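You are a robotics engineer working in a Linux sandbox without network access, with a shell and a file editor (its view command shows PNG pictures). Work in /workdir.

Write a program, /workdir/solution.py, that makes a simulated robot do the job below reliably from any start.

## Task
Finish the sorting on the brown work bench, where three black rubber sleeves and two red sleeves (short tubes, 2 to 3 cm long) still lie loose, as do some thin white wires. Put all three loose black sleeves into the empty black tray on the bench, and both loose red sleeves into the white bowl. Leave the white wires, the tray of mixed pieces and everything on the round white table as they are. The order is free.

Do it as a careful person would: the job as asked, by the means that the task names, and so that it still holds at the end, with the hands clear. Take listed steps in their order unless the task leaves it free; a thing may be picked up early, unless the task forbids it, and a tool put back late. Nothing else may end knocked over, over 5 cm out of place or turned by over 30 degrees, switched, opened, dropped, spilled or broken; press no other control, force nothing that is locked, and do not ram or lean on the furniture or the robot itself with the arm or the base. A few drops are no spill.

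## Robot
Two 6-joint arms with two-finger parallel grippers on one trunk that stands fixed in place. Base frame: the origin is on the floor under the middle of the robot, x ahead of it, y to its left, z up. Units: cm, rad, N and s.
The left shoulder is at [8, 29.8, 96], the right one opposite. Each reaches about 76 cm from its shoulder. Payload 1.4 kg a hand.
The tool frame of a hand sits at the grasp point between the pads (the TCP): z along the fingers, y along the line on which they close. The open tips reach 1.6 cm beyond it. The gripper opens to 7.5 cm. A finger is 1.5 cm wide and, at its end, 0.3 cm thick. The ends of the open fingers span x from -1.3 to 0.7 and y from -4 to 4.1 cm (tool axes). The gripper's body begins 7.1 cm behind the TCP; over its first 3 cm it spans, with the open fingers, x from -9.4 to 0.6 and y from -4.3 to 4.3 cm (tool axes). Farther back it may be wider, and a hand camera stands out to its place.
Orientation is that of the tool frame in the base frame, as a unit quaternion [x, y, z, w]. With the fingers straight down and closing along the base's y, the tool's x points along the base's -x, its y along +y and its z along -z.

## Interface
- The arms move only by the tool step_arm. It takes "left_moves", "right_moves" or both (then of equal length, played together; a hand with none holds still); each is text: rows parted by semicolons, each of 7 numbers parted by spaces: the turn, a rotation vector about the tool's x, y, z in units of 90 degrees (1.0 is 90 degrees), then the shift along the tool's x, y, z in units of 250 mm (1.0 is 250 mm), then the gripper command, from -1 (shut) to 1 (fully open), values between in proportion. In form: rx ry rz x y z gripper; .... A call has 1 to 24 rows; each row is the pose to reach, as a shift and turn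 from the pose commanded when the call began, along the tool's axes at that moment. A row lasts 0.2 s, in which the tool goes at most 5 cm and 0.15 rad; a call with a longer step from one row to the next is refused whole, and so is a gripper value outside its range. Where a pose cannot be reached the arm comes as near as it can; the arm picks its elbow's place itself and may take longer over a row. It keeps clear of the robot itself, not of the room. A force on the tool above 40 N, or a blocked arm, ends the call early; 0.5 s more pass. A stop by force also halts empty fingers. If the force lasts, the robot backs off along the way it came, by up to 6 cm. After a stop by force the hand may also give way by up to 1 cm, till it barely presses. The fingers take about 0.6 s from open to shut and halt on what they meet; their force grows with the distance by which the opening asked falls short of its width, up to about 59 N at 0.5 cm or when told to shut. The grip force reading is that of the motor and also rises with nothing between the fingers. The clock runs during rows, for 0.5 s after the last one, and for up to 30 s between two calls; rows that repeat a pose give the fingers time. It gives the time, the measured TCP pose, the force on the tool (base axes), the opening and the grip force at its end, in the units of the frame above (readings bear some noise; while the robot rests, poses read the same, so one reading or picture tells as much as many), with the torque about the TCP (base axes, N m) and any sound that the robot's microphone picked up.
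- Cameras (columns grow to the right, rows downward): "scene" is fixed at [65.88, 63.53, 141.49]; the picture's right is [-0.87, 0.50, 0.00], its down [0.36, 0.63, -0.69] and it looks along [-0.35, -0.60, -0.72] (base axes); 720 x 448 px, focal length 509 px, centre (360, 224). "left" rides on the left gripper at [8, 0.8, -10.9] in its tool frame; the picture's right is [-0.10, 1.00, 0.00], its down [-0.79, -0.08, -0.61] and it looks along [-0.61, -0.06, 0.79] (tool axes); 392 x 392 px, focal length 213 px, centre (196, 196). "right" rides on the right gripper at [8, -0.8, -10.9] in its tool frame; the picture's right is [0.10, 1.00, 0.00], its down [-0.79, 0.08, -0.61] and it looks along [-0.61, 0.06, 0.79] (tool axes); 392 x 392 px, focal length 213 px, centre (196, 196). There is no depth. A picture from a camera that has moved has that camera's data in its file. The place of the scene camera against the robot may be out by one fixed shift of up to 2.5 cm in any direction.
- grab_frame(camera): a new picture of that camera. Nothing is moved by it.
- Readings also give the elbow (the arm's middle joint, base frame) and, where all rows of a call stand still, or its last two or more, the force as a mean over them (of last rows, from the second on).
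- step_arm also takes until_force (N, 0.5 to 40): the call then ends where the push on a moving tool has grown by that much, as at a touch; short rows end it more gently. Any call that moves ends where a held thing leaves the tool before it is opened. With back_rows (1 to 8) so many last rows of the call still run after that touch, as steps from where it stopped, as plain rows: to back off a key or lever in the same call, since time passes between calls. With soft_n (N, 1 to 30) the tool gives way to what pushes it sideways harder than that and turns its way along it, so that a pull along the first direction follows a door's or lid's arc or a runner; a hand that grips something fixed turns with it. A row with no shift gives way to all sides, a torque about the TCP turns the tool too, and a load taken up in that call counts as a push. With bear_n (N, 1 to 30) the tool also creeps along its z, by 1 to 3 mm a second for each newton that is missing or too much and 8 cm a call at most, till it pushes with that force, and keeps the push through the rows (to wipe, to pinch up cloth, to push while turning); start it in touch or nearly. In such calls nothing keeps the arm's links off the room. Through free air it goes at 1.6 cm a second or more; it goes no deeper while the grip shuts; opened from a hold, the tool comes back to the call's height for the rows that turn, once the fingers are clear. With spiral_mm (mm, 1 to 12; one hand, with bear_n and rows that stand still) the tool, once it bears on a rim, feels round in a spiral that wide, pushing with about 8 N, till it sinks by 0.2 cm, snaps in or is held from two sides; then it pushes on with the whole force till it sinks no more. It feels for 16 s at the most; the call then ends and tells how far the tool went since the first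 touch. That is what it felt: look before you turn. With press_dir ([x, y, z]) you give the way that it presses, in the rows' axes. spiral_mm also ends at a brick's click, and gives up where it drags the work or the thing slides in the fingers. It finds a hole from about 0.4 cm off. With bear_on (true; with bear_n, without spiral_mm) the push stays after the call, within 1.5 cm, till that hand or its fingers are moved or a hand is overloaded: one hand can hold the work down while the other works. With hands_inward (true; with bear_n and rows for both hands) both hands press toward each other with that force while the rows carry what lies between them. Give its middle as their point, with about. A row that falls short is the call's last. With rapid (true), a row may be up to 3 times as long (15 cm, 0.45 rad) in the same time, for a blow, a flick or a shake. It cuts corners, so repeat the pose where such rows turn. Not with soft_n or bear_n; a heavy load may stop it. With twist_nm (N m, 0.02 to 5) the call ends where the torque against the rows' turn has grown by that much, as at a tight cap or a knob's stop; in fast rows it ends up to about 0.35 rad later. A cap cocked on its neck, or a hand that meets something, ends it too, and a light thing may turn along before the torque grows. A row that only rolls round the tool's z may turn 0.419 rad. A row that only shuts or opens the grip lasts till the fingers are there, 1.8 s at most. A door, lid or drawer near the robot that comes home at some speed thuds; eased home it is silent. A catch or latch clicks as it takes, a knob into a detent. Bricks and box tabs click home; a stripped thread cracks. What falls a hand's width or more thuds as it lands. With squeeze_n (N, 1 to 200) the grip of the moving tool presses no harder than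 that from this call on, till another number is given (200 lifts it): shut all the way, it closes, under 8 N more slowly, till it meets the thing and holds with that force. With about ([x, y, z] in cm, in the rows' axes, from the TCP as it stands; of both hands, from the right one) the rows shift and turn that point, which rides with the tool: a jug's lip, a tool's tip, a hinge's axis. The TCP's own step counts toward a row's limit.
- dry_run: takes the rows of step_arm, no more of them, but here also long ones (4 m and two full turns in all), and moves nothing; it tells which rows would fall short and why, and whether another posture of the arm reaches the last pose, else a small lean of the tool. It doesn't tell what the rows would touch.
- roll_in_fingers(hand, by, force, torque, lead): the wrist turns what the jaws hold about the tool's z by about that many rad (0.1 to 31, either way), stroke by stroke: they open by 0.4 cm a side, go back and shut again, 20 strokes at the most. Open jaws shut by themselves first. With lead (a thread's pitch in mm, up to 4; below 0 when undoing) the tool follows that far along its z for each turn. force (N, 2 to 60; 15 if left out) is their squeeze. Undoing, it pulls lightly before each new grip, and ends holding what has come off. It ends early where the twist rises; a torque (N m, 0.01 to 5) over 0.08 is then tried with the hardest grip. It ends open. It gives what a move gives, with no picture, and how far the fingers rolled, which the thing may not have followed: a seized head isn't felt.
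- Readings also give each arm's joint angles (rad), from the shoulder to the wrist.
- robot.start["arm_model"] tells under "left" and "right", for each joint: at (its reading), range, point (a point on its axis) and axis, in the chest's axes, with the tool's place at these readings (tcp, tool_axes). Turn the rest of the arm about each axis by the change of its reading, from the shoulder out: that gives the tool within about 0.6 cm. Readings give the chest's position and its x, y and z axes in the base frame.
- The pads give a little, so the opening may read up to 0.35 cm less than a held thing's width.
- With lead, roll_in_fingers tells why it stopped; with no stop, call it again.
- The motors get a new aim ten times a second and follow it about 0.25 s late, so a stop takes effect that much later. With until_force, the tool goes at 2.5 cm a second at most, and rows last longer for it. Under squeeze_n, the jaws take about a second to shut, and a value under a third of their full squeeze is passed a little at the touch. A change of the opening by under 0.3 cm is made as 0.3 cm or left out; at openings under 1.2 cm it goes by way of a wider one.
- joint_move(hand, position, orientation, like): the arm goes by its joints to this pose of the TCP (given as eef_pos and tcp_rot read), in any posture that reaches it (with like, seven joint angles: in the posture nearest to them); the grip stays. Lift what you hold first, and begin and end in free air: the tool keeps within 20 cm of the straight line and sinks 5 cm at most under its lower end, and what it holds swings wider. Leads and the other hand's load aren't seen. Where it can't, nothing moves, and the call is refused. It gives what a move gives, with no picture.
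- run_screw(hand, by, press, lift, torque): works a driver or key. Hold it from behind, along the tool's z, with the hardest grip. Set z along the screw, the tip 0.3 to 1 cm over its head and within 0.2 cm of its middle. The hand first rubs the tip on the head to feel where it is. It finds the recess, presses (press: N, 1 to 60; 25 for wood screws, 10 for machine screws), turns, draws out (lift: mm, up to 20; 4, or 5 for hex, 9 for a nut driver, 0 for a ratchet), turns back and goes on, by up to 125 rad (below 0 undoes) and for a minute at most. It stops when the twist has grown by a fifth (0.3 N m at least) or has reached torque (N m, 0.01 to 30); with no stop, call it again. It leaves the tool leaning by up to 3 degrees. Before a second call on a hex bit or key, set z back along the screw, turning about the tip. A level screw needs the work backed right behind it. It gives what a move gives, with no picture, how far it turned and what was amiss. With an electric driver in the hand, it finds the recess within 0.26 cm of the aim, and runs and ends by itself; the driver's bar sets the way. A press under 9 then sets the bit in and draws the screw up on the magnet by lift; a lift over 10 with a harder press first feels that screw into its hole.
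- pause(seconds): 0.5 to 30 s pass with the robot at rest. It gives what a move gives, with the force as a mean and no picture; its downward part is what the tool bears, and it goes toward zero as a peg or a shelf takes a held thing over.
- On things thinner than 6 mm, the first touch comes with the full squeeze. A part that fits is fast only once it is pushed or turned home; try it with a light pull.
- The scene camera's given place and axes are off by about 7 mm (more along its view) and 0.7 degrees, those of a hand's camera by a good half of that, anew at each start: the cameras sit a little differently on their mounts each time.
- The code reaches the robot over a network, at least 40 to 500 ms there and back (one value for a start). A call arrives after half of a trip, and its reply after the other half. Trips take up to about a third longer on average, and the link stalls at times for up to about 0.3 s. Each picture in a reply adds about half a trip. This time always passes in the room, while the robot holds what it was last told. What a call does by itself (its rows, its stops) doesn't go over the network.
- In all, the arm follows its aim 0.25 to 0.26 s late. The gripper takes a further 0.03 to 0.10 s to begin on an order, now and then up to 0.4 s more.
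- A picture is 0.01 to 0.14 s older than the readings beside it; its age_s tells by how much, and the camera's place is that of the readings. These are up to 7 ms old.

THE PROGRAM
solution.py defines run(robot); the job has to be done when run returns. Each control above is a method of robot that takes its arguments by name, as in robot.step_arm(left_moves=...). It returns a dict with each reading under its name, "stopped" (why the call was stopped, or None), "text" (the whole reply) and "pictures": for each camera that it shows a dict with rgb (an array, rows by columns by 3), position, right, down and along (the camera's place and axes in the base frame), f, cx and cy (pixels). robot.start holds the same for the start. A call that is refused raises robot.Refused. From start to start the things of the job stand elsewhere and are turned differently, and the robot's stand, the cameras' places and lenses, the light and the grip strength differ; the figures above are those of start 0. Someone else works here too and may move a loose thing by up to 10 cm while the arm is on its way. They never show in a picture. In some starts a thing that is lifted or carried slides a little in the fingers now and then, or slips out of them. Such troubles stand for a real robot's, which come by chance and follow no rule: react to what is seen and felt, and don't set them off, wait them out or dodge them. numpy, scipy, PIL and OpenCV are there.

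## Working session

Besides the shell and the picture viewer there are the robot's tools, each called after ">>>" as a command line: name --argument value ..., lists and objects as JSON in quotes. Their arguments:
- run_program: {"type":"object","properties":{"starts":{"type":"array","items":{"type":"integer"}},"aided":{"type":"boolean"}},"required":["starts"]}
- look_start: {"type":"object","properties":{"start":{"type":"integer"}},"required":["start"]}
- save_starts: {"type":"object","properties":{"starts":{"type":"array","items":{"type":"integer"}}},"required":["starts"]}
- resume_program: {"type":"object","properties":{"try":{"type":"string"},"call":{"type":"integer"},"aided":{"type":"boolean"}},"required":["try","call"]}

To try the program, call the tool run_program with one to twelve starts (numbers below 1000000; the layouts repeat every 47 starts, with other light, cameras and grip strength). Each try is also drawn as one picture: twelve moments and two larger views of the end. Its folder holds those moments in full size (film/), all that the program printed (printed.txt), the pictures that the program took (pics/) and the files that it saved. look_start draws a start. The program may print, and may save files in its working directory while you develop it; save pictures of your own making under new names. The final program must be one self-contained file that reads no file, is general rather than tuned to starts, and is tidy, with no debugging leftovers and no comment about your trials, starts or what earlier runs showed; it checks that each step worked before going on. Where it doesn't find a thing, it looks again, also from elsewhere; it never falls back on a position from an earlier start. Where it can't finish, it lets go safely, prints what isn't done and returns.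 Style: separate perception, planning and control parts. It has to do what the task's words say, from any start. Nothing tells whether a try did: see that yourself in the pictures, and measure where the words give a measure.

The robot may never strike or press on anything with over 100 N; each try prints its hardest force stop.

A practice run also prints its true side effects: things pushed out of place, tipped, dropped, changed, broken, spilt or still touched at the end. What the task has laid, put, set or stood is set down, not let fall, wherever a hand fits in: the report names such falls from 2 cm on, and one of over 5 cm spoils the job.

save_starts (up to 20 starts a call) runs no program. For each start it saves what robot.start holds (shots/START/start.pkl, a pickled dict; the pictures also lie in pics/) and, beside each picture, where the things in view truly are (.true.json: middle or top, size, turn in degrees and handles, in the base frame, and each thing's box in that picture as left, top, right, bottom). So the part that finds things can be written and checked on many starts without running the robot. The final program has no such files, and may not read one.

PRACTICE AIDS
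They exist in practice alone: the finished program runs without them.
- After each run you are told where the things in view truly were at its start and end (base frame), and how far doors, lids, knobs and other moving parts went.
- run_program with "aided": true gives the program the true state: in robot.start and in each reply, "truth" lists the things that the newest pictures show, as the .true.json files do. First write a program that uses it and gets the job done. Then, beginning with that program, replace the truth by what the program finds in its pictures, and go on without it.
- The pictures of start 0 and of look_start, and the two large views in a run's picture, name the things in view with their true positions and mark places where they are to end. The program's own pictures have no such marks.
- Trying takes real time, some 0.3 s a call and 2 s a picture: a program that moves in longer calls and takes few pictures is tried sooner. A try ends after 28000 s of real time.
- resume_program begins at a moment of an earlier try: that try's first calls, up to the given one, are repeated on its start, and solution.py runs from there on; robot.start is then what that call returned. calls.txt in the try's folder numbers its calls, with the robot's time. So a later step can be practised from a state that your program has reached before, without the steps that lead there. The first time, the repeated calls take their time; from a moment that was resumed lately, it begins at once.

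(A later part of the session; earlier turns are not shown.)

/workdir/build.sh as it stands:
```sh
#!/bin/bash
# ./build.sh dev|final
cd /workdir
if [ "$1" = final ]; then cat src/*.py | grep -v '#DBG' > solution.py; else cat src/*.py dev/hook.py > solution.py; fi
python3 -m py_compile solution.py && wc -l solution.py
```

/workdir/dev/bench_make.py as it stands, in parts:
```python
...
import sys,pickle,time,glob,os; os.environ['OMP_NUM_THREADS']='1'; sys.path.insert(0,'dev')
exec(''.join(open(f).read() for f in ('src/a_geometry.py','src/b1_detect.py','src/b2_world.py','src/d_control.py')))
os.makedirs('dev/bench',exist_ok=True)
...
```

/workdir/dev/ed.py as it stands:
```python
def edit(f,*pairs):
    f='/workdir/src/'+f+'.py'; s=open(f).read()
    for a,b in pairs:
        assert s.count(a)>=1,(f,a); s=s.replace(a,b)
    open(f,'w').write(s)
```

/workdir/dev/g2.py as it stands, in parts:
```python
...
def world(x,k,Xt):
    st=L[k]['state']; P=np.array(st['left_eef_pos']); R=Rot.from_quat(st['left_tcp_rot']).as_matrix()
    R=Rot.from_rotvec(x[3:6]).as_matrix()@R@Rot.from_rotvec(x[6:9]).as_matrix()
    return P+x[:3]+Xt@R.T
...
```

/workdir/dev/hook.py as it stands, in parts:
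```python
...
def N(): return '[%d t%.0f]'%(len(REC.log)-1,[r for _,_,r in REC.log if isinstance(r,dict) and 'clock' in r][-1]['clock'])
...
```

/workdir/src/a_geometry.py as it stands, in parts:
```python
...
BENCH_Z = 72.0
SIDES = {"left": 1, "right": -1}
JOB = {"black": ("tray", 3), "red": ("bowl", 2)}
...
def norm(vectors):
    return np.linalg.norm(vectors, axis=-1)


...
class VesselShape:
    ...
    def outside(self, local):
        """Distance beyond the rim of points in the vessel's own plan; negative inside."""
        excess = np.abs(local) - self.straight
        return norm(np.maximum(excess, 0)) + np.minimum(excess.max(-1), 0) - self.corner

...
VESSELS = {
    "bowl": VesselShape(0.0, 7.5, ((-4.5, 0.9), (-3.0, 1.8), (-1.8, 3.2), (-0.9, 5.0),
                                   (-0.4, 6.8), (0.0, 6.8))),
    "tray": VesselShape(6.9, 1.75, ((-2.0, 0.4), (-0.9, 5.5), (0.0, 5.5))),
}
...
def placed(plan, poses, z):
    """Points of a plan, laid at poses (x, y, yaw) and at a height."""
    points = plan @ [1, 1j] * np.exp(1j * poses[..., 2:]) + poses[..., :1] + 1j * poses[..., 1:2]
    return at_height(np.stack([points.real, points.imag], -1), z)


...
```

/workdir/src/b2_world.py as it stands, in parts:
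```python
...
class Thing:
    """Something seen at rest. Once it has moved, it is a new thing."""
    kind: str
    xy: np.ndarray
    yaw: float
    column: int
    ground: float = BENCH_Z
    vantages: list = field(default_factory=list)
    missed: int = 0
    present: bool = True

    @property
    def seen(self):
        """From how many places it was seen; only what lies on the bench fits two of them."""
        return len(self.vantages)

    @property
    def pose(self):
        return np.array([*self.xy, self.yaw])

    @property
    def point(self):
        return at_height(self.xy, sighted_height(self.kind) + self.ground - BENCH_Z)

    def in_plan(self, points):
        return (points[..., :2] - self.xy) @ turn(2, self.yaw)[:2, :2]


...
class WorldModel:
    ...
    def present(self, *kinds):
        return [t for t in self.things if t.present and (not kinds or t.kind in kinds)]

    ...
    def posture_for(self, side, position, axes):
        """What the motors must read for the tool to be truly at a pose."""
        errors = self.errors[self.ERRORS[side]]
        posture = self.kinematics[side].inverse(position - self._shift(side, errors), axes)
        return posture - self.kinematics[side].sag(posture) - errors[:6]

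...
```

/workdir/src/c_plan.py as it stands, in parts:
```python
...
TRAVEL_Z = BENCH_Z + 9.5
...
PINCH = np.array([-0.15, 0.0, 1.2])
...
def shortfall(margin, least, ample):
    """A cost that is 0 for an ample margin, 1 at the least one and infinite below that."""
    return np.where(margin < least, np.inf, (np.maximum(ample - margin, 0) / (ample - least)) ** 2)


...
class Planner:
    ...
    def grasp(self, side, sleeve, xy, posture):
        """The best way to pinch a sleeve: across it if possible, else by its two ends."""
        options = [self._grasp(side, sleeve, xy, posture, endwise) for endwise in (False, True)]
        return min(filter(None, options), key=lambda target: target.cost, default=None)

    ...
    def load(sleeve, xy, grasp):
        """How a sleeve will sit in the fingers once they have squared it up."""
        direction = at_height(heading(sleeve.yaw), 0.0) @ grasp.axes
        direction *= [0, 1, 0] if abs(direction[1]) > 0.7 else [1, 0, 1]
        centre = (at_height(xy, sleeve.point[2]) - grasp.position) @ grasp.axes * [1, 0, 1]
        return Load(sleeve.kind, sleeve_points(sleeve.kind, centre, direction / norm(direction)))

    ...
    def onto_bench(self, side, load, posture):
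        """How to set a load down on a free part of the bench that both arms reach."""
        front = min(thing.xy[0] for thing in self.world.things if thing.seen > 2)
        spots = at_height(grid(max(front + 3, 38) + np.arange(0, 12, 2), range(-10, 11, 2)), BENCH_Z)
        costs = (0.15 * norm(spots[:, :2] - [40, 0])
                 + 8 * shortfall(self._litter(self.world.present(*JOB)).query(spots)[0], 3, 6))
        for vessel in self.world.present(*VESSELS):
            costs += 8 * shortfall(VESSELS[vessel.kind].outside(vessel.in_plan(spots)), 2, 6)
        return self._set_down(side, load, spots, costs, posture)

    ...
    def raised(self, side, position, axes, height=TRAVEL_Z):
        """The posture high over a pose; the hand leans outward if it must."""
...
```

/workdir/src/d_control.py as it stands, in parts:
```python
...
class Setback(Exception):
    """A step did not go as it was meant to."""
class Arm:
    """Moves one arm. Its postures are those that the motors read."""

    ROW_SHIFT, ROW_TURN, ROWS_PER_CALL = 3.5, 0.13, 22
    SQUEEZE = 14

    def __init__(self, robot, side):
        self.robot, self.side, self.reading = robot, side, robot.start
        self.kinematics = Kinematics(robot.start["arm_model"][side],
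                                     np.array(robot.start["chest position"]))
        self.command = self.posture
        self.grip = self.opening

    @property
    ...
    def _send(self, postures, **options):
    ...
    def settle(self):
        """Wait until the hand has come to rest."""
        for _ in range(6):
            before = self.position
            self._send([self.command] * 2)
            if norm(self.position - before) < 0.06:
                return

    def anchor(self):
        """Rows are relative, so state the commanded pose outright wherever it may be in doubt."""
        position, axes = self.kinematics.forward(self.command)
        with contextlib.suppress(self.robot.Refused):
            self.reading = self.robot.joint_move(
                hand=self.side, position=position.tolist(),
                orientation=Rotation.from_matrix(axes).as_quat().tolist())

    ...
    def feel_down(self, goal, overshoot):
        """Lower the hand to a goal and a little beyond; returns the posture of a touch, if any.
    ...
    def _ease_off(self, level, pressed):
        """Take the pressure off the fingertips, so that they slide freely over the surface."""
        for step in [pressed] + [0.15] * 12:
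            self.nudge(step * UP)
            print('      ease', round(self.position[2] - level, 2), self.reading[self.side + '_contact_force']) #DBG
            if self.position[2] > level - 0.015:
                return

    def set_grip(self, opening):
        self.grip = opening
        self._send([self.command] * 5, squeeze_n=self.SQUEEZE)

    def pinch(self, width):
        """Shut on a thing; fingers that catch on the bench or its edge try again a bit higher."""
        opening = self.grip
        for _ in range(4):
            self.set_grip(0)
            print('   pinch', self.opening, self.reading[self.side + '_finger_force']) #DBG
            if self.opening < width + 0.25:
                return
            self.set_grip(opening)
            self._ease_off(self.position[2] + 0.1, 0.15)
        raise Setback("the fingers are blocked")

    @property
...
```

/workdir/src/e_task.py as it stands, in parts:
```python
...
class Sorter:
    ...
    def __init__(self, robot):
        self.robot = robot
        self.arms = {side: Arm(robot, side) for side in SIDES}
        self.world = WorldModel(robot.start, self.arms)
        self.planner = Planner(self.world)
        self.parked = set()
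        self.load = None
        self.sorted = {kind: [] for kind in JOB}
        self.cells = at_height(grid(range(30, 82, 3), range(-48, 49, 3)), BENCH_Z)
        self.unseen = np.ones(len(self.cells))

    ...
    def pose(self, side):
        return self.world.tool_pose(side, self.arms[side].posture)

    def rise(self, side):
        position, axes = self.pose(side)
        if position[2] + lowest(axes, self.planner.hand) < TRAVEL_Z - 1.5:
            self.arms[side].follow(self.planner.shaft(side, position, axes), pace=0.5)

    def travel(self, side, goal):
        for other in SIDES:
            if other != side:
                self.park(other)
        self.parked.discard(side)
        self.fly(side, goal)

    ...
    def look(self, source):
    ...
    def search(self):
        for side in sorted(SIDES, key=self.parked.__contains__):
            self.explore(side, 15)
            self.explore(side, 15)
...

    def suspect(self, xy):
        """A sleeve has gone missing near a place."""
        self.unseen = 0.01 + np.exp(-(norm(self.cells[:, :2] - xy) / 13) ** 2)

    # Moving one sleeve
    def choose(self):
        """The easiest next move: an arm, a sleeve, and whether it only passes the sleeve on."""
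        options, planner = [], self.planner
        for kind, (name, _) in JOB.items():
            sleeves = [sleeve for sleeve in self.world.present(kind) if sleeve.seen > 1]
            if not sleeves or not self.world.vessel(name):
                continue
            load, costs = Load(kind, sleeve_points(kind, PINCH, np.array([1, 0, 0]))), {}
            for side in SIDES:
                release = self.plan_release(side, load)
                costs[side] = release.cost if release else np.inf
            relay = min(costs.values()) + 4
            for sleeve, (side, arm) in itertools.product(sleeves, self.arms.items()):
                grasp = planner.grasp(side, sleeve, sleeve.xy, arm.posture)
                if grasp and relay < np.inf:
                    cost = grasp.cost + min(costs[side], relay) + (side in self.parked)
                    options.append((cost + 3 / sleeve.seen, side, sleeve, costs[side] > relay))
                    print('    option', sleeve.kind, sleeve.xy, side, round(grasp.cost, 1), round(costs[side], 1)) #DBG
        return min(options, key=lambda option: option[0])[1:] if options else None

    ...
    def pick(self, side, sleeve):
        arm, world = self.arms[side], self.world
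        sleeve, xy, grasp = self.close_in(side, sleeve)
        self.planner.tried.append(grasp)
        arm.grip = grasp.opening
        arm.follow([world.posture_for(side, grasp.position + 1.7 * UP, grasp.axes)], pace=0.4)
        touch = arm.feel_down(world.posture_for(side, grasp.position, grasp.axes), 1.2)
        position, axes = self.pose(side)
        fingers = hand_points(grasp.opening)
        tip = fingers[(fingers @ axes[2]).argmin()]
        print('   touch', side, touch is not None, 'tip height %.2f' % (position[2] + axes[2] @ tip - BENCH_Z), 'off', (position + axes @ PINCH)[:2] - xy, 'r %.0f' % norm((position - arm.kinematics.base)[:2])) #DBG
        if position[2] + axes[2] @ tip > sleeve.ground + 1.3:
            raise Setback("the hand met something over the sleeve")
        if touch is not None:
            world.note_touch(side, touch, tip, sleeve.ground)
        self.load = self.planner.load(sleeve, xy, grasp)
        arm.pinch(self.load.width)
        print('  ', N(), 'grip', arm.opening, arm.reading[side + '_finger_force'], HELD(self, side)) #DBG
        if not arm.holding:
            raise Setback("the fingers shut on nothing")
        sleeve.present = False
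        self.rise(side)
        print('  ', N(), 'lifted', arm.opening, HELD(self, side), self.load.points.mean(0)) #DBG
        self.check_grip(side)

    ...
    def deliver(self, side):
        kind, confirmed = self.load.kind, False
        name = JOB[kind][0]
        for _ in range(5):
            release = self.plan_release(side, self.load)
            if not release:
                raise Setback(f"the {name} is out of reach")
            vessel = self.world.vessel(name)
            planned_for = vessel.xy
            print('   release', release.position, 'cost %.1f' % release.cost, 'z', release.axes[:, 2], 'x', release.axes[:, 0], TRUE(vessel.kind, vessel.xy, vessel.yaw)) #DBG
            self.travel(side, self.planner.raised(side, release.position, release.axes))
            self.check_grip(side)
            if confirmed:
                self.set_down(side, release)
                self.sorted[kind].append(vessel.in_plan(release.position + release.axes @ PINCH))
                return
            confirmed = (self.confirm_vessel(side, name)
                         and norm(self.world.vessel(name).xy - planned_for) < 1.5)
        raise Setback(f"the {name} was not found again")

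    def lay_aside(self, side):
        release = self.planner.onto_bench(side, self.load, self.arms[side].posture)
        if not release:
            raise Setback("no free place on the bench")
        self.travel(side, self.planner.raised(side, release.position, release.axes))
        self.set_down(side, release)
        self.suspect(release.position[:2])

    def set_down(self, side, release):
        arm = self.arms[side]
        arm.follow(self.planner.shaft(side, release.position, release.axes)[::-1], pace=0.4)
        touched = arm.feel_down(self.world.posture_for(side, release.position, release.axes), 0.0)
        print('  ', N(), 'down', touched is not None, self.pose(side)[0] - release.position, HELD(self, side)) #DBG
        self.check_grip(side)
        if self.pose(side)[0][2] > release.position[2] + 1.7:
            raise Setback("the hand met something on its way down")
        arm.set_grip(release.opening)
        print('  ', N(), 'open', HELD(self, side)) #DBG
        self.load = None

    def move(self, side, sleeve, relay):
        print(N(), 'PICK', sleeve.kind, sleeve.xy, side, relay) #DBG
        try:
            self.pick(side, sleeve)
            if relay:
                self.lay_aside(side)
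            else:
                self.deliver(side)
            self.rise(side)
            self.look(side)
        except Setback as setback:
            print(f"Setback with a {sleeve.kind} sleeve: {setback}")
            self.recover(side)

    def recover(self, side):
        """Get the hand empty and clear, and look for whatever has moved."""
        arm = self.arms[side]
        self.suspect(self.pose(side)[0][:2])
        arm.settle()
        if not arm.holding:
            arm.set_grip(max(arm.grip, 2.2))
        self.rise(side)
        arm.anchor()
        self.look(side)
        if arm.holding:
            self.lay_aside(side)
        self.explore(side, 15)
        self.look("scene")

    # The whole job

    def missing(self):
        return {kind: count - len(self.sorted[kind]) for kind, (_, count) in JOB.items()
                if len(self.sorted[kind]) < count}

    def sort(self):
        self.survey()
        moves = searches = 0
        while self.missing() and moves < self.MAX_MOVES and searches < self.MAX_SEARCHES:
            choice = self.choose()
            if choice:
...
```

```bash
cd /workdir && python3 - <<'E'
import pickle,glob
for run,rg in (('013_start5',range(80,92)),('013_start11',range(50,56))):
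    L=pickle.load(open(f'runs/{run}/log.pkl','rb'))
    for i in rg:
        n,k,r=L[i]
        print(i,n,k.get('squeeze_n'),r['clock'],r['right_eef_pos'],r['right_contact_force'],r['right_opening'],r['right_finger_force'],r['stopped'],[t['centre'] for t in r.get('truth',[]) if t['name']=='black sleeve'])
    print(L[rg[0]+(8 if run[-1]=='5' else 2)][2]['text'][-600:])
E
grep -h pinch runs/013_*/out.txt | tr '\n' ' '; grep -h lifted runs/013_*/out.txt | awk '{print $4}' | tr '\n' ' '; sed -n 84,92p runs/013_start5/calls.txt | cut -c1-200
```

```text
80 step_arm None 142.1 [32.59, -28.31, 73.4] [-2.3, 0.6, 4.5] 2.98 0.0 None [[60.6, -26.5, 73.0], [32.7, -28.3, 72.6], [35.4, -38.2, 72.6]]
81 step_arm None 143.1 [32.61, -28.33, 73.44] [0.3, -0.1, 2.2] 2.98 0.0 None [[60.6, -26.5, 73.0], [32.7, -28.3, 72.6], [35.4, -38.2, 72.6]]
82 step_arm 14 149.5 [32.45, -28.39, 73.43] [0.0, -0.4, 2.0] 1.39 14.8 None [[60.6, -26.5, 73.0], [32.6, -28.3, 72.6], [35.4, -38.2, 72.6]]
83 step_arm 14 151.3 [31.75, -28.52, 73.48] [-0.4, -1.6, 4.6] 2.96 0.0 None [[60.6, -26.5, 73.0], [32.6, -28.3, 72.6], [35.4, -38.2, 72.6]]
84 step_arm None 152.4 [31.75, -28.51, 73.49] [-0.2, 0.0, 2.8] 2.96 0.1 None [[60.6, -26.5, 73.0], [32.6, -28.3, 72.6], [35.4, -38.2, 72.6]]
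85 step_arm None 153.4 [31.75, -28.49, 73.5] [1.0, -1.9, 0.8] 2.96 0.0 None [[60.6, -26.5, 73.0], [32.6, -28.3, 72.6], [35.4, -38.2, 72.6]]
86 step_arm None 154.4 [31.75, -28.49, 73.51] [1.2, -1.2, 0.1] 2.96 0.0 None [[60.6, -26.5, 73.0], [32.6, -28.3, 72.6], [35.4, -38.2, 72.6]]
87 step_arm None 155.4 [31.96, -28.51, 73.6] [1.5, -0.6, -2.6] 2.96 0.1 None [[60.6, -26.5, 73.0], [32.6, -28.3, 72.6], [35.4, -38.2, 72.6]]
88 step_arm 14 157.8 [31.73, -28.58, 73.8] [1.2, 0.2, 2.2] 0.68 30.6 stopped in row 2 (right hand): the force on the tool passed its limit at 40 N (the readings are from after the stop); the commanded pose is now the measured one [[60.6, -26.5, 73.0], [31.7, -28.0, 72.5], [35.4, -38.2, 72.6]]
89 step_arm None 158.9 [31.73, -28.58, 73.8] [0.0, -0.7, 0.8] 0.68 31.4 None [[60.6, -26.5, 73.0], [31.7, -28.0, 72.5], [35.4, -38.2, 72.6]]
90 step_arm None 161.1 [31.56, -28.48, 82.49] [2.0, -2.1, -2.0] 0.68 30.3 None [[60.6, -26.5, 73.0], [31.5, -27.9, 81.1], [35.4, -38.2, 72.6]]
91 joint_move None 161.9 [31.55, -28.59, 82.67] [-2.3, 1.1, -1.8] 0.68 31.0 None [[60.6, -26.5, 73.0], [31.5, -27.9, 81.3], [35.4, -38.2, 72.6]]
1.2, 0.2, 2.2]
right_mean force: [-0.01, -0.62, -0.18]
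right_moment: [0.02, 0.04, 0.01]
right_opening: 0.68
right_finger_force: 30.6
right_joint angles: [-0.089, 0.468, 0.0, 2.37, 0.309, 1.602, 1.269]
right_elbow: [19.91, -31.21, 119.6]
right joints allow a turn about the tool's z of: [0.698, -3.491]
chest position: [-0.01, -0.01, 96.0]
chest axes: [[1.0, 0.0, 0.0], [0.0, 1.0, 0.0], [0.0, 0.0, 1.0]]
stops so far: 1, the hardest at 40 N
stopped in row 2 (right hand): the force on the tool passed its limit at 40 N (the readings are from after the stop); the commanded pose is now the measured one
50 step_arm None 106.7 [44.29, -1.3, 73.66] [-6.0, -2.8, 5.1] 2.82 0.3 None [[55.0, -6.9, 72.6], [44.4, -1.1, 72.6], [55.7, -21.1, 72.6]]
51 step_arm None 107.8 [44.28, -1.28, 73.71] [-5.1, -2.9, 2.5] 2.79 0.1 None [[55.0, -6.9, 72.6], [44.4, -1.1, 72.6], [55.7, -21.1, 72.6]]
52 step_arm 14 110.0 [44.22, -1.33, 73.99] [-0.1, -0.6, -0.6] 0.82 12.3 stopped in row 1 (right hand): the force on the tool passed its limit at 40 N (the readings are from after the stop); the commanded pose is now the measured one [[55.0, -6.9, 72.6], [44.2, -1.3, 72.9], [55.7, -21.1, 72.6]]
53 step_arm None 111.2 [44.22, -1.33, 73.98] [1.0, -0.2, 0.0] 0.82 11.8 None [[55.0, -6.9, 72.6], [44.2, -1.3, 72.9], [55.7, -21.1, 72.6]]
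54 step_arm None 113.6 [43.95, -1.62, 82.06] [-4.7, -3.9, -1.9] 0.82 12.1 None [[55.0, -6.9, 72.6], [43.9, -1.5, 80.9], [55.7, -21.1, 72.6]]
55 joint_move None 114.5 [43.91, -1.53, 82.09] [-5.0, -4.1, -3.2] 0.82 12.0 None [[55.0, -6.9, 72.6], [43.9, -1.5, 80.9], [55.7, -21.1, 72.6]]
: [-0.1, -0.6, -0.6]
right_mean force: [-3.82, -2.07, 2.64]
right_moment: [0.04, 0.0, 0.0]
right_opening: 0.82
right_finger_force: 12.3
right_joint angles: [0.581, 1.244, 0.0, 0.829, 1.091, 1.58, 0.775]
right_elbow: [28.6, -15.21, 104.5]
right joints allow a turn about the tool's z of: [1.222, -2.967]
chest position: [0.01, 0.01, 95.99]
chest axes: [[1.0, 0.0, 0.0], [0.0, 1.0, 0.0], [0.0, 0.0, 1.0]]
stops so far: 1, the hardest at 40 N
stopped in row 1 (right hand): the force on the tool passed its limit at 40 N (the readings are from after the stop); the commanded pose is now the measured one
   pinch 0.84 11.2    pinch 0.86 9.2    pinch 0.69 27.9    pinch 0.63 42.2    pinch 0.67 11.0    pinch 0.71 29.5    pinch 0.82 9.0    pinch 0.85 9.5    pinch 0.68 10.5    pinch 0.68 14.8    pinch 0.8 10.9    pinch 0.84 10.0    pinch 0.66 17.1    pinch 0.63 26.5    pinch 0.7 28.8    pinch 0.81 12.0    pinch 0.7 28.7    pinch 0.87 9.5    pinch 0.7 10.9    pinch 0.67 14.6    pinch 0.8 13.1    pinch 0.73 24.6    pinch 0.8 16.5    pinch 0.7 10.2    pinch 0.7 10.6    pinch 0.81 12.8    pinch 0.7 27.0    pinch 0.84 9.8    pinch 0.68 21.4    pinch 0.62 42.7    pinch 0.8 15.0    pinch 1.39 14.8    pinch 0.78 15.6    pinch 0.65 51.0    pinch 0.86 9.0    pinch 0.63 47.7    pinch 0.84 10.9    pinch 0.7 28.8    pinch 0.68 10.2    pinch 0.64 44.4    pinch 0.81 11.5    pinch 0.86 9.0    pinch 0.7 28.5    pinch 0.85 10.4    pinch 0.67 16.6    pinch 0.71 8.6    pinch 0.84 12.3    pinch 0.75 21.5    pinch 0.78 16.7    pinch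 0.64 47.4    pinch 0.67 14.3 0.84 0.86 0.69 0.63 0.67 0.71 0.82 0.85 0.68 0.68 0.8 0.84 0.66 0.63 0.7 0.81 0.7 0.87 0.7 0.67 0.8 0.7 0.8 0.7 0.7 0.81 0.7 0.84 0.68 0.62 0.8 0.78 0.65 0.86 0.63 0.84 0.7 0.68 0.64 0.81 0.86 0.7 0.85 0.67 0.71 0.84 0.75 0.78 0.64 0.67 84 152.4 s step_arm
85 153.4 s step_arm
86 154.4 s step_arm
87 155.4 s step_arm
88 157.8 s step_arm
89 158.9 s step_arm
90 161.1 s step_arm
91 161.9 s joint_move
92 162.9 s step_arm
```

```bash
cd /workdir && sed -n 49,54p runs/013_start11/calls.txt; cat > solution.py <<'E'
def run(robot):
    def go(dz,g,n=5,**k):
        r=robot.step_arm(right_moves="; ".join([f"0 0 0 0 0 {-dz/25} {g/3.75-1}"]*n),**k)
        print(dz,g,k,r['clock'],r['right_eef_pos'],r['right_contact_force'],r['right_opening'],r['right_finger_force'],(r['stopped'] or '')[:80],[t['centre'] for t in r.get('truth',[]) if t['name']=='black sleeve'][1:2])
    for sq in (14,14,6,6,14,6):
        go(0,0,squeeze_n=sq)
        if sq<8: go(0,0,3,squeeze_n=15)
        go(0,2.9)
E
```

```text
49 105.6 s step_arm
50 106.7 s step_arm
51 107.8 s step_arm
52 110.0 s step_arm
53 111.2 s step_arm
54 113.6 s step_arm
```

>>> resume_program --try "013_start11" --call 51 --aided true

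```text
start 11: the program ran to its end; ended at 143 s after 15 calls; force stops 0; side effects: none; picture: runs/014_start11/film.png
truly, at the start (base frame, cm): black sleeve middle [55.0, -6.9, 72.6], turned -160.0 degrees; spare tray middle [68.5, -7.1, 74.7], turned -166.0 degrees; black sleeve middle [44.4, -1.1, 72.6], turned -13.0 degrees; black sleeve middle [55.7, -21.1, 72.6], turned 167.0 degrees; red sleeve middle [60.2, 8.0, 72.4], turned 94.0 degrees; cereal bowl middle [62.0, 26.2, 75.4], turned -74.0 degrees; red sleeve middle [44.7, 26.0, 72.4], turned -84.0 degrees; white wire middle [49.0, 10.3, 72.1], turned 0.0 degrees; white wire middle [53.0, -25.2, 72.1], turned -30.0 degrees; white wire middle [63.0, -23.2, 72.1], turned -90.0 degrees
truly, at the end (base frame, cm): black sleeve middle [55.0, -6.9, 72.6], turned -160.0 degrees; spare tray middle [68.5, -7.1, 74.7], turned -166.0 degrees; black sleeve middle [44.5, -1.5, 72.6], turned -12.0 degrees; black sleeve middle [55.7, -21.1, 72.6], turned 167.0 degrees; red sleeve middle [60.2, 8.0, 72.4], turned 94.0 degrees; cereal bowl middle [62.0, 26.2, 75.4], turned -74.0 degrees; red sleeve middle [44.7, 26.0, 72.4], turned -84.0 degrees; white wire middle [49.0, 10.3, 72.1], turned 0.0 degrees; white wire middle [53.0, -25.2, 72.1], turned -30.0 degrees; white wire middle [63.0, -23.2, 72.1], turned -90.0 degrees
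0 0 {'squeeze_n': 14} 110.8 [44.3, -1.45, 73.7] [2.7, 2.8, 2.4] 0.82 14.1  [[44.4, -1.4, 72.6]]
0 2.9 {} 113.2 [44.21, -1.45, 73.84] [-3.7, -1.7, -0.1] 2.89 0.0  [[44.2, -2.3, 72.6]]
0 0 {'squeeze_n': 14} 116.4 [44.39, -1.37, 73.91] [1.7, 1.0, -0.2] 0.82 12.0  [[44.5, -1.4, 72.6]]
0 2.9 {} 118.3 [44.34, -1.42, 73.74] [2.0, 1.4, -0.4] 2.92 0.3  [[44.3, -2.1, 72.6]]
0 0 {'squeeze_n': 6} 121.2 [44.28, -1.46, 73.87] [-1.9, -2.0, 0.6] 0.85 9.7  [[44.5, -1.5, 72.7]]
0 0 {'squeeze_n': 15} 122.6 [44.28, -1.46, 73.87] [-1.7, -1.8, 0.2] 0.85 9.8  [[44.5, -1.5, 72.7]]
0 2.9 {} 124.5 [44.3, -1.45, 73.86] [-0.5, -0.9, 0.2] 2.86 0.1  [[44.5, -1.5, 72.6]]
0 0 {'squeeze_n': 6} 127.5 [44.32, -1.44, 73.75] [0.9, -0.8, 0.1] 0.99 3.9  [[44.5, -1.5, 72.6]]
0 0 {'squeeze_n': 15} 128.8 [44.33, -1.43, 73.77] [5.8, 2.2, 0.1] 0.78 15.7  [[44.5, -1.5, 72.6]]
0 2.9 {} 131.6 [44.33, -1.43, 73.77] [-0.6, 0.4, -0.2] 2.89 0.0  [[44.5, -1.5, 72.6]]
0 0 {'squeeze_n': 14} 134.6 [44.34, -1.42, 73.77] [-0.4, 0.5, 0.7] 0.85 10.2  [[44.5, -1.4, 72.6]]
0 2.9 {} 136.5 [44.34, -1.42, 73.77] [0.1, -0.2, 0.0] 2.86 0.1  [[44.5, -1.5, 72.6]]
0 0 {'squeeze_n': 6} 139.4 [44.32, -1.45, 73.77] [0.4, -0.1, 0.0] 0.99 3.9  [[44.5, -1.5, 72.6]]
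0 0 {'squeeze_n': 15} 140.8 [44.32, -1.46, 73.78] [0.4, 0.6, 0.0] 0.82 14.0  [[44.5, -1.5, 72.6]]
0 2.9 {} 142.7 [44.32, -1.46, 73.77] [-0.5, 0.4, 0.1] 2.92 0.1  [[44.5, -1.5, 72.6]]
```

```bash
cd /workdir && cat > dev/moves.py <<'E'
import pickle,glob,sys,numpy as np
for fn in sorted(sum((glob.glob(f'runs/{a}*/log.pkl') for a in sys.argv[1:]),[])):
    L=pickle.load(open(fn,'rb')); last={}; pos=None; hist=[]
    for i,(n,k,r) in enumerate(L):
        if not isinstance(r,dict): continue
        if 'left_eef_pos' in r: hist.append((i,r['clock'],r['left_eef_pos'],r['right_eef_pos'],r['left_opening'],r['right_opening']))
        if 'heard' in r.get('text',''): print(fn,i,r['text'][r['text'].index('heard'):][:40])
        for t in r.get('truth',[]):
            if t['name'] in('cereal bowl','spare tray'):
                c=np.array(t['centre']); o=last.get(t['name'])
                if o and np.linalg.norm(c-o[1])>.25:
                    print(fn[5:-8],t['name'],'calls',o[0],i,o[1],'->',c, 'hand dist',[(h[0],round(min(np.linalg.norm(h[2]-o[1]),np.linalg.norm(h[3]-o[1])),1),min(h[4:])) for h in hist[-3:]])
                last[t['name']]=(i,c)
E
python3 dev/moves.py 009 010 011 012 013
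```

```text
011_start0 spare tray calls 125 126 [53.8  3.6 74.7] -> [53.8  4.2 74.7] hand dist [(124, np.float64(2.8), 0.81), (125, np.float64(2.9), 0.81), (126, np.float64(2.9), 2.11)]
012_start3 spare tray calls 204 205 [ 64.2 -34.1  74.7] -> [ 64.  -33.7  74.7] hand dist [(203, np.float64(4.2), 0.79), (204, np.float64(4.2), 0.79), (205, np.float64(4.3), 2.21)]
012_start5 cereal bowl calls 65 66 [61.3 -6.1 75.4] -> [68.7 -5.8 75.4] hand dist [(63, np.float64(20.9), 2.2), (64, np.float64(20.9), 2.2), (66, np.float64(26.5), 2.51)]
runs/012_start5/log.pkl 491 heard: thud, thud
013_start8 cereal bowl calls 105 106 [64.8 11.6 75.4] -> [71.9 11.2 75.4] hand dist [(103, np.float64(23.0), 2.29), (104, np.float64(23.0), 2.29), (106, np.float64(33.0), 2.78)]
013_start9 cereal bowl calls 131 132 [62.3  1.6 75.4] -> [59.5 -3.  75.4] hand dist [(129, np.float64(31.3), 2.29), (130, np.float64(31.3), 2.29), (132, np.float64(15.1), 2.58)]
```

```bash
cd /workdir && cat > dev/stat.py <<'E'
import re,glob,sys,numpy as np
v=lambda s:np.array([float(x) for x in s.replace(',',' ').split()])
for fn in sorted(sum((glob.glob(f'runs/{a}*/out.txt') for a in sys.argv[1:]),[])):
    o=[]
    for l in open(fn):
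        if 'PICK' in l: cur=l.split()[3][0]+l.split()[-2][0].upper()+('(relay)' if 'True' in l else '')
        if l.strip().startswith('grasp'): g=re.search(r'cost (\S+)',l)[1]
        if 'tip height' in l: cur+=' g'+g+' h'+re.search(r'height (\S+)',l)[1]+('' if 'True' in l else '!NOTOUCH')
        m=re.search(r'TRUE at \[(.*?)\] in tool \[(.*?)\]',l)
        if m and 'lifted' in l: a=v(m[2])
        if m and '] down' in l: cur+=' s%.1f'%np.linalg.norm(v(m[2])-a)+'T'*('True' in l); z=v(m[1])[2]
        if m and '] open' in l: o.append(cur+' f%.1f'%(z-v(m[1])[2]))
        if not m and '] open' in l: o.append(cur)
        if 'Setback' in l or 'Traceback' in l or 'Not done' in l: o.append('!!'+l.strip()[:110])
    print(fn[5:-8],' | '.join(o))
E
python3 dev/stat.py 012 013
```

```text
012_start1 bR g0.0 h0.15 s0.3 f0.5 | bR g0.0 h0.24 s0.4 f0.8 | bR g0.1 h0.05 s0.6 f0.6 | rL g0.2 h0.04 s0.3 f0.3 | rL g0.1 h0.06 s0.1 f1.0
012_start2 bR g0.0 h0.18 s0.3 f0.5 | bR g0.1 h0.23 s0.5 f0.6 | bR g0.1 h0.10 s0.5 f0.5 | rL g0.2 h0.01 s0.3 f0.4 | rL g0.1 h0.06 s0.5 f1.0
012_start3 bR g0.1 h0.08 s0.5 f0.1 | bR g0.1 h0.03 s0.6 f0.6 | rR g0.0 h-0.03 s0.5 f0.3 | rR g0.3 h0.05 s0.7 f0.4 | bR g0.1 h-0.05 s0.5 f0.2
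012_start4 bR g0.0 h0.26 s0.4 f0.4 | !!Setback with a black sleeve: the sleeve is not where it was | bR g0.2 h-0.03 s0.2 f0.5 | rL g0.1 h0.21 s0.3 f0.1 | rL g0.1 h0.03 s0.3 f0.4 | bR g0.3 h0.16 s0.4 f1.0
012_start5 bR g0.1 h0.08 s0.4 f0.5 | rR g0.1 h0.21 s0.6 f1.4 | !!Setback with a black sleeve: the sleeve slipped out | bR g0.1 h0.04 s0.5 f0.5 | !!Setback with a black sleeve: the sleeve is not where it was | rR g0.1 h0.17 s1.4 f0.0 | !!Setback with a black sleeve: the sleeve slipped out | !!Setback with a black sleeve: the sleeve slipped out | !!Setback with a black sleeve: the sleeve slipped out | !!Setback with a black sleeve: the sleeve slipped out | !!Setback with a black sleeve: the sleeve slipped out | !!Setback with a black sleeve: the sleeve slipped out | !!Setback with a black sleeve: the sleeve slipped out | !!Setback with a black sleeve: the sleeve slipped out | !!Setback with a black sleeve: the sleeve slipped out | !!Setback with a black sleeve: the sleeve slipped out
012_start6 bR g0.0 h0.11 s0.7 f1.0 | bR g0.1 h0.19 s0.6 f0.9 | bR g0.1 h0.06 s0.3 f0.6 | rL g0.8 h0.06 s0.4 f0.6 | rL g0.1 h-0.13 s0.4 f0.9
013_start10 bR g0.1 h0.33 s0.5 f0.9 | bR g0.0 h0.07 s0.5 f1.0 | bR g0.3 h0.01 s0.4 f1.1 | rL g0.0 h-0.12 s0.8 f1.9 | rL g0.7 h-0.24 s0.5 f0.8
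013_start11 !!Setback with a black sleeve: stopped in row 1 (right hand): the force on the tool passed its limit at 40 N (th | bR g0.0 h0.25 s0.8T f0.3 | bR g0.1 h0.03 s0.5 f0.9 | bR g0.4 h0.12 s0.4 f0.7 | bR g0.2 h0.24 s0.6 f0.9 | rL g0.1 h0.52 s0.4 f0.3 | rL g1.2 h0.14 s0.3 f0.3
013_start12 bR g0.2 h0.33 s1.3 f1.3 | bR g0.1 h0.07 s1.2 f0.8 | rL g0.1 h0.01 s0.3 f0.5 | rL g0.8 h-0.03 s0.2 f0.3 | bR g1.5 h0.10 s0.8 f1.1
013_start14 bR g0.1 h0.11 s0.5 f0.8 | bR g0.1 h0.13 s0.5 f0.7 | bR g0.0 h-0.03 s0.4 f0.9 | rL g0.0 h0.19 s0.4 f1.2 | rL g0.3 h0.04 s0.5 f1.5
013_start15 bR g0.1 h0.21 s0.5 f0.8 | bR g0.1 h-0.00 s0.4 f0.4 | bR g0.1 h0.07 s0.4 f0.8 | rR g0.1 h0.01 s0.6 f0.6 | rL g0.1 h0.18 s0.3 f0.9
013_start16 bR g0.0 h0.24 s0.8 f0.9 | bR g0.0 h0.11 s0.6 f1.2 | bR g0.4 h-0.07 s0.6 f0.5 | rL g0.1 h0.50 s0.3 f0.5 | rL g0.2 h0.03 s0.2 f0.3
013_start5 bR g0.1 h0.23 s0.4 f0.5 | !!Setback with a black sleeve: stopped in row 2 (right hand): the force on the tool passed its limit at 40 N (th | bR g0.1 h0.06 s0.5T f0.2 | bR g0.1 h0.05 s0.4 f0.4 | rR g0.1 h0.14 s0.4 f0.6 | bR g0.1 h0.07 s0.6 f0.6 | rR g0.1 h0.12 s0.8 f1.2
013_start7 bR g0.0 h0.17 s0.5 f0.6 | bR g0.1 h0.05 s0.7 f1.3 | rL g0.1 h0.18 s0.3 f0.5 | rL g0.3 h-0.09 s0.2 f0.3 | bR g1.4 h0.08 s0.6 f1.2
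013_start8 bR g0.1 h0.37 s0.4 f0.8 | bR g0.1 h0.13 s0.6 f0.4 | bR g0.1 h0.19 s0.7 f0.5 | rL g0.1 h-0.17 s0.7 f1.7 | rL g0.0 h-0.07 s0.7 f1.6
013_start9 bR g0.0 h0.38 s0.3 f0.5 | bR g0.0 h0.26 s0.4 f0.5 | bR g0.1 h0.23 s0.6 f0.6 | rR g0.5 h0.11 s0.3 f0.4 | rL g0.1 h0.15 s0.2 f0.5
```

```bash
cd /workdir && python3 - <<'E'
import sys; sys.path.insert(0,'dev')
from ed import edit
edit('b2_world',('    ground: float = BENCH_Z\n',''),(' + self.ground - BENCH_Z',''))
edit('c_plan',('sleeve.ground','BENCH_Z'),
('front = min(thing.xy[0] for thing in self.world.things if thing.seen > 2)','front = min(thing.xy[0] for thing in self.world.things if thing.seen > 1)'))
edit('d_control',
('    SQUEEZE = 14\n','    FIRST_SQUEEZE, SQUEEZE = 6, 16\n'),
('''    def set_grip(self, opening):
        self.grip = opening
        self._send([self.command] * 5, squeeze_n=self.SQUEEZE)
''','''    def set_grip(self, opening, squeeze=SQUEEZE):
        self.grip = opening
        self._send([self.command] * 5, squeeze_n=squeeze)
'''),
('''        """Shut on a thing; fingers that catch on the bench or its edge try again a bit higher."""
        opening = self.grip
        for _ in range(4):
            self.set_grip(0)
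''','''        """Shut gently on a thing; fingers that catch on the bench's edge are eased over it."""
        with contextlib.suppress(Setback):
            self.set_grip(0, self.FIRST_SQUEEZE)
        for _ in range(4):
'''),
('''                return
            self.set_grip(opening)
            self._ease_off(self.position[2] + 0.1, 0.15)
''','''                self.set_grip(0)
                return
            self._ease_off(self.position[2] + 0.08, 0.15)
            self.set_grip(0, self.FIRST_SQUEEZE)
'''))
s=open('src/e_task.py').read()
i=s.index('    def move(self, side')
s=s[:i]+'''    def move(self, side, sleeve, relay):
        print(N(), 'PICK', sleeve.kind, sleeve.xy, side, relay) #DBG
        self.pick(side, sleeve)
        if relay:
            self.lay_aside(side)
        else:
            self.deliver(side)
        self.rise(side)
        self.look(side)

    # Setbacks

    def attempt(self, step, *arguments):
        """Do a step; if it fails, get the hands empty and clear. Tells whether it worked."""
        try:
            step(*arguments)
            return True
        except Setback as setback:
            print(f"Setback: {setback}")
        for _ in range(3):
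            with contextlib.suppress(Setback):
                for side in sorted(SIDES.keys() - self.parked):
                    self.recover(side)
                break
        return False

    def recover(self, side):
        arm = self.arms[side]
        position, axes = self.pose(side)
        self.suspect(position)
        arm.settle()
        if not arm.holding:
            if self.load:
                self.note_release(position + axes @ PINCH)
            if not arm.grip:
                arm.set_grip(self.LOOKING_GRIP)
        self.rise(side)
        arm.anchor()
        self.look(side)
        self.look("scene")
        if arm.holding:
            self.lay_aside(side)
            self.rise(side)

    # The whole job

    def missing(self):
        """How many sleeves of each kind are not put away, or are seen lying loose."""
        counts = {kind: max(count - len(self.sorted[kind]), len(self.loose(kind)))
                  for kind, (_, count) in JOB.items()}
        return {kind: count for kind, count in counts.items() if count > 0}

    def sort(self):
        """Work until a last search of the bench finds nothing left, or nothing helps."""
        if not any(self.attempt(self.survey) for _ in range(3)):
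            return
        moves = searches = 0
        while moves < self.MAX_MOVES and searches < self.MAX_SEARCHES:
            choice = self.choose()
            if choice:
                moves += 1
                self.attempt(self.move, *choice)
            else:
                searches += 1
                if self.attempt(self.search) and not self.missing():
                    return

    def finish(self):
        for side in sorted(SIDES.keys() - self.parked):
            self.attempt(self.park, side)
        for kind, count in self.missing().items():
            print(f"Not done: {count} {kind} sleeve(s) not put into the {JOB[kind][0]}.")
        if not self.missing():
            print("Done: the black sleeves are in the tray and the red ones in the bowl.")


def run(robot):
    sorter = Sorter(robot)
    sorter.sort()
    sorter.finish()
'''
open('src/e_task.py','w').write(s)
edit('e_task',('sleeve.ground','BENCH_Z'),
('''    def suspect(self, xy):
        """A sleeve has gone missing near a place."""
        self.unseen = 0.01 + np.exp(-(norm(self.cells[:, :2] - xy) / 13) ** 2)
''','''    def suspect(self, place):
        """Near a place, a sleeve may have come to lie since the bench was last seen."""
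        nearness = np.exp(-(norm(self.cells[:, :2] - place[:2]) / 13) ** 2)
        self.unseen = np.maximum(self.unseen, 0.02 + nearness)

    def loose(self, kind):
        return [sleeve for sleeve in self.world.present(kind) if sleeve.seen > 1]
'''),
('sleeves = [sleeve for sleeve in self.world.present(kind) if sleeve.seen > 1]','sleeves = self.loose(kind)'),
('''        self.load = self.planner.load(sleeve, xy, grasp)
        arm.pinch(self.load.width)
''','''        self.load = self.planner.load(sleeve, xy, grasp)
        arm.pinch(self.load.width)
'''),
('''        kind, confirmed = self.load.kind, False
        name = JOB[kind][0]
''','''        name, confirmed = JOB[self.load.kind][0], False
'''),
('''                self.sorted[kind].append(vessel.in_plan(release.position + release.axes @ PINCH))
''',''),
('''        self.suspect(release.position[:2])
''',''),
('''        self.load = None

    def move''','''        if arm.opening < self.load.width + 0.3:
            raise Setback("the fingers did not open")
        self.note_release(release.position + release.axes @ PINCH)

    def note_release(self, place):
        """The sleeve has left the fingers at a place: inside its vessel, it counts as sorted."""
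        vessel = self.world.vessel(JOB[self.load.kind][0])
        spot = vessel.in_plan(place)
        if VESSELS[vessel.kind].outside(spot) < -1.5 and place[2] < TRAVEL_Z:
            self.sorted[self.load.kind].append(spot)
        self.suspect(place)
        self.load = None

    def move'''),
('''        touched = arm.feel_down(self.world.posture_for(side, release.position, release.axes), 0.0)
        print('  ', N(), 'down', touched is not None,''','''        arm.feel_down(self.world.posture_for(side, release.position, release.axes), 0.0)
        print('  ', N(), 'down','''),
)
E
sed -n 1,85p src/e_task.py
```

```text
# ---------------------------------------------------------------------------------------------
# The job
# ---------------------------------------------------------------------------------------------

class Sorter:
    MAX_MOVES, MAX_SEARCHES = 20, 8
    LOOKING_GRIP = 2.8

    def __init__(self, robot):
        self.robot = robot
        self.arms = {side: Arm(robot, side) for side in SIDES}
        self.world = WorldModel(robot.start, self.arms)
        self.planner = Planner(self.world)
        self.parked = set()
        self.load = None
        self.sorted = {kind: [] for kind in JOB}
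        self.cells = at_height(grid(range(30, 82, 3), range(-48, 49, 3)), BENCH_Z)
        self.unseen = np.ones(len(self.cells))

    # Moving about

    def pose(self, side):
        return self.world.tool_pose(side, self.arms[side].posture)

    def rise(self, side):
        position, axes = self.pose(side)
        if position[2] + lowest(axes, self.planner.hand) < TRAVEL_Z - 1.5:
            self.arms[side].follow(self.planner.shaft(side, position, axes), pace=0.5)

    def travel(self, side, goal):
        for other in SIDES:
            if other != side:
                self.park(other)
        self.parked.discard(side)
        self.fly(side, goal)

    def fly(self, side, goal):
        self.rise(side)
        self.arms[side].follow(self.planner.route(side, self.arms[side].command, goal))

    def park(self, side):
        if side not in self.parked:
            self.fly(side, self.planner.parking(side))
            self.arms[side].anchor()
            self.parked.add(side)

    # Looking

    def look(self, source):
        if source in self.arms:
            self.arms[source].settle()
        rgb = self.robot.grab_frame(camera=source)["pictures"][source]["rgb"]
        hands = {side: (arm.posture, arm.opening) for side, arm in self.arms.items()}
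        picture, seen = self.world.observe(source, rgb, hands)
        self.unseen[picture.shows(self.cells)] *= 0.4 if source == "scene" else 0.15
        print(' ', N(), 'look', source, ' '.join(f"{t.kind[:2]}{xy.round(1)}" + '*' * (t.seen == 1) for t, xy in seen.items())) #DBG
        return seen

    def explore(self, side, eagerness):
        """Look with a hand from a new place, at what has been seen least or only once."""
        doubtful = [sleeve.point for sleeve in self.world.present(*JOB) if sleeve.seen == 1]
        worth = np.concatenate([self.unseen / self.unseen.sum(), np.full(len(doubtful), 0.15)])
        goal = self.planner.viewpoint(side, self.arms[side].posture,
                                      np.vstack([self.cells, *doubtful]), eagerness * worth)
        self.travel(side, goal)
        self.unseen[self.planner.in_view(side, goal, self.cells)] *= 0.6
        return self.look(side)

    def survey(self):
        for side, arm in self.arms.items():
            arm.grip = self.LOOKING_GRIP
            self.park(side)
        self.look("scene")
        for side in SIDES:
            for _ in range(4):
                self.explore(side, 3)

    def search(self):
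        for side in sorted(SIDES, key=self.parked.__contains__):
            self.explore(side, 15)
            self.explore(side, 15)
        self.look("scene")

    def suspect(self, place):
        """Near a place, a sleeve may have come to lie since the bench was last seen."""
```

```bash
cd /workdir && python3 - <<'E'
import sys; sys.path.insert(0,'dev')
from ed import edit
edit('d_control',
('''        with contextlib.suppress(Setback):
            self.set_grip(0, self.FIRST_SQUEEZE)
''','''        opening = self.grip
        with contextlib.suppress(Setback):
            self.set_grip(0, self.FIRST_SQUEEZE)
'''),
('''        raise Setback("the fingers are blocked")''','''        self.set_grip(opening)
        raise Setback("the fingers are blocked")'''),
('''        return self.grip == 0 and self.opening > 0.4''','''        force = self.reading[self.side + "_finger_force"]
        return self.grip == 0 and self.opening > 0.4 and force > 2'''))
edit('c_plan',
('''away from the spots of its plan that are taken."""''','''away from the offsets that are taken."""'''),
('''        for spot in taken:
            costs += 3 * shortfall(norm(plan - spot), 0, 4)
        spots = placed(plan, vessel.pose, BENCH_Z + shape.floor)
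''','''        spots = placed(plan, vessel.pose, BENCH_Z + shape.floor)
        for offset in taken:
            costs += 3 * shortfall(norm(spots[:, :2] - vessel.xy - offset), 0, 4)
'''))
edit('e_task',
('''        spot = vessel.in_plan(place)
        if VESSELS[vessel.kind].outside(spot) < -1.5 and place[2] < TRAVEL_Z:
            self.sorted[self.load.kind].append(spot)
''','''        if VESSELS[vessel.kind].outside(vessel.in_plan(place)) < -1.5 and place[2] < TRAVEL_Z:
            self.sorted[self.load.kind].append(place[:2] - vessel.xy)
'''),
('''            if not arm.grip:
                arm.set_grip(self.LOOKING_GRIP)
''','''            arm.set_grip(max(arm.grip, 1.8))
'''),
('''                self.travel(side, self.planner.raised(side, grasp.hover, grasp.axes))
''','''                self.travel(side, self.planner.raised(side, grasp.hover, grasp.axes))
                self.look("scene")
'''),
('''        release = self.planner.onto_bench(side, self.load, self.arms[side].posture)
        if not release:
            raise Setback("no free place on the bench")
''','''        """Set the sleeve down in the middle of the bench, or else where it was picked up."""
        release = (self.planner.onto_bench(side, self.load, self.arms[side].posture)
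                   or self.planner.tried[-1])
'''),
('while moves < self.MAX_MOVES and searches < self.MAX_SEARCHES:','while moves < self.MAX_MOVES and searches < self.MAX_SEARCHES and not self.load:'),
('''        if source in self.arms:
            self.arms[source].settle()
''','''        for side in SIDES.keys() - self.parked:
            self.arms[side].settle()
'''),
)
from scipy.spatial import cKDTree; import numpy as np
print(cKDTree(np.zeros((0,3))).query(np.zeros((2,4,3)))[0])
E
./build.sh dev
```

```text
[[inf inf inf inf]
 [inf inf inf inf]]
1489 solution.py
```

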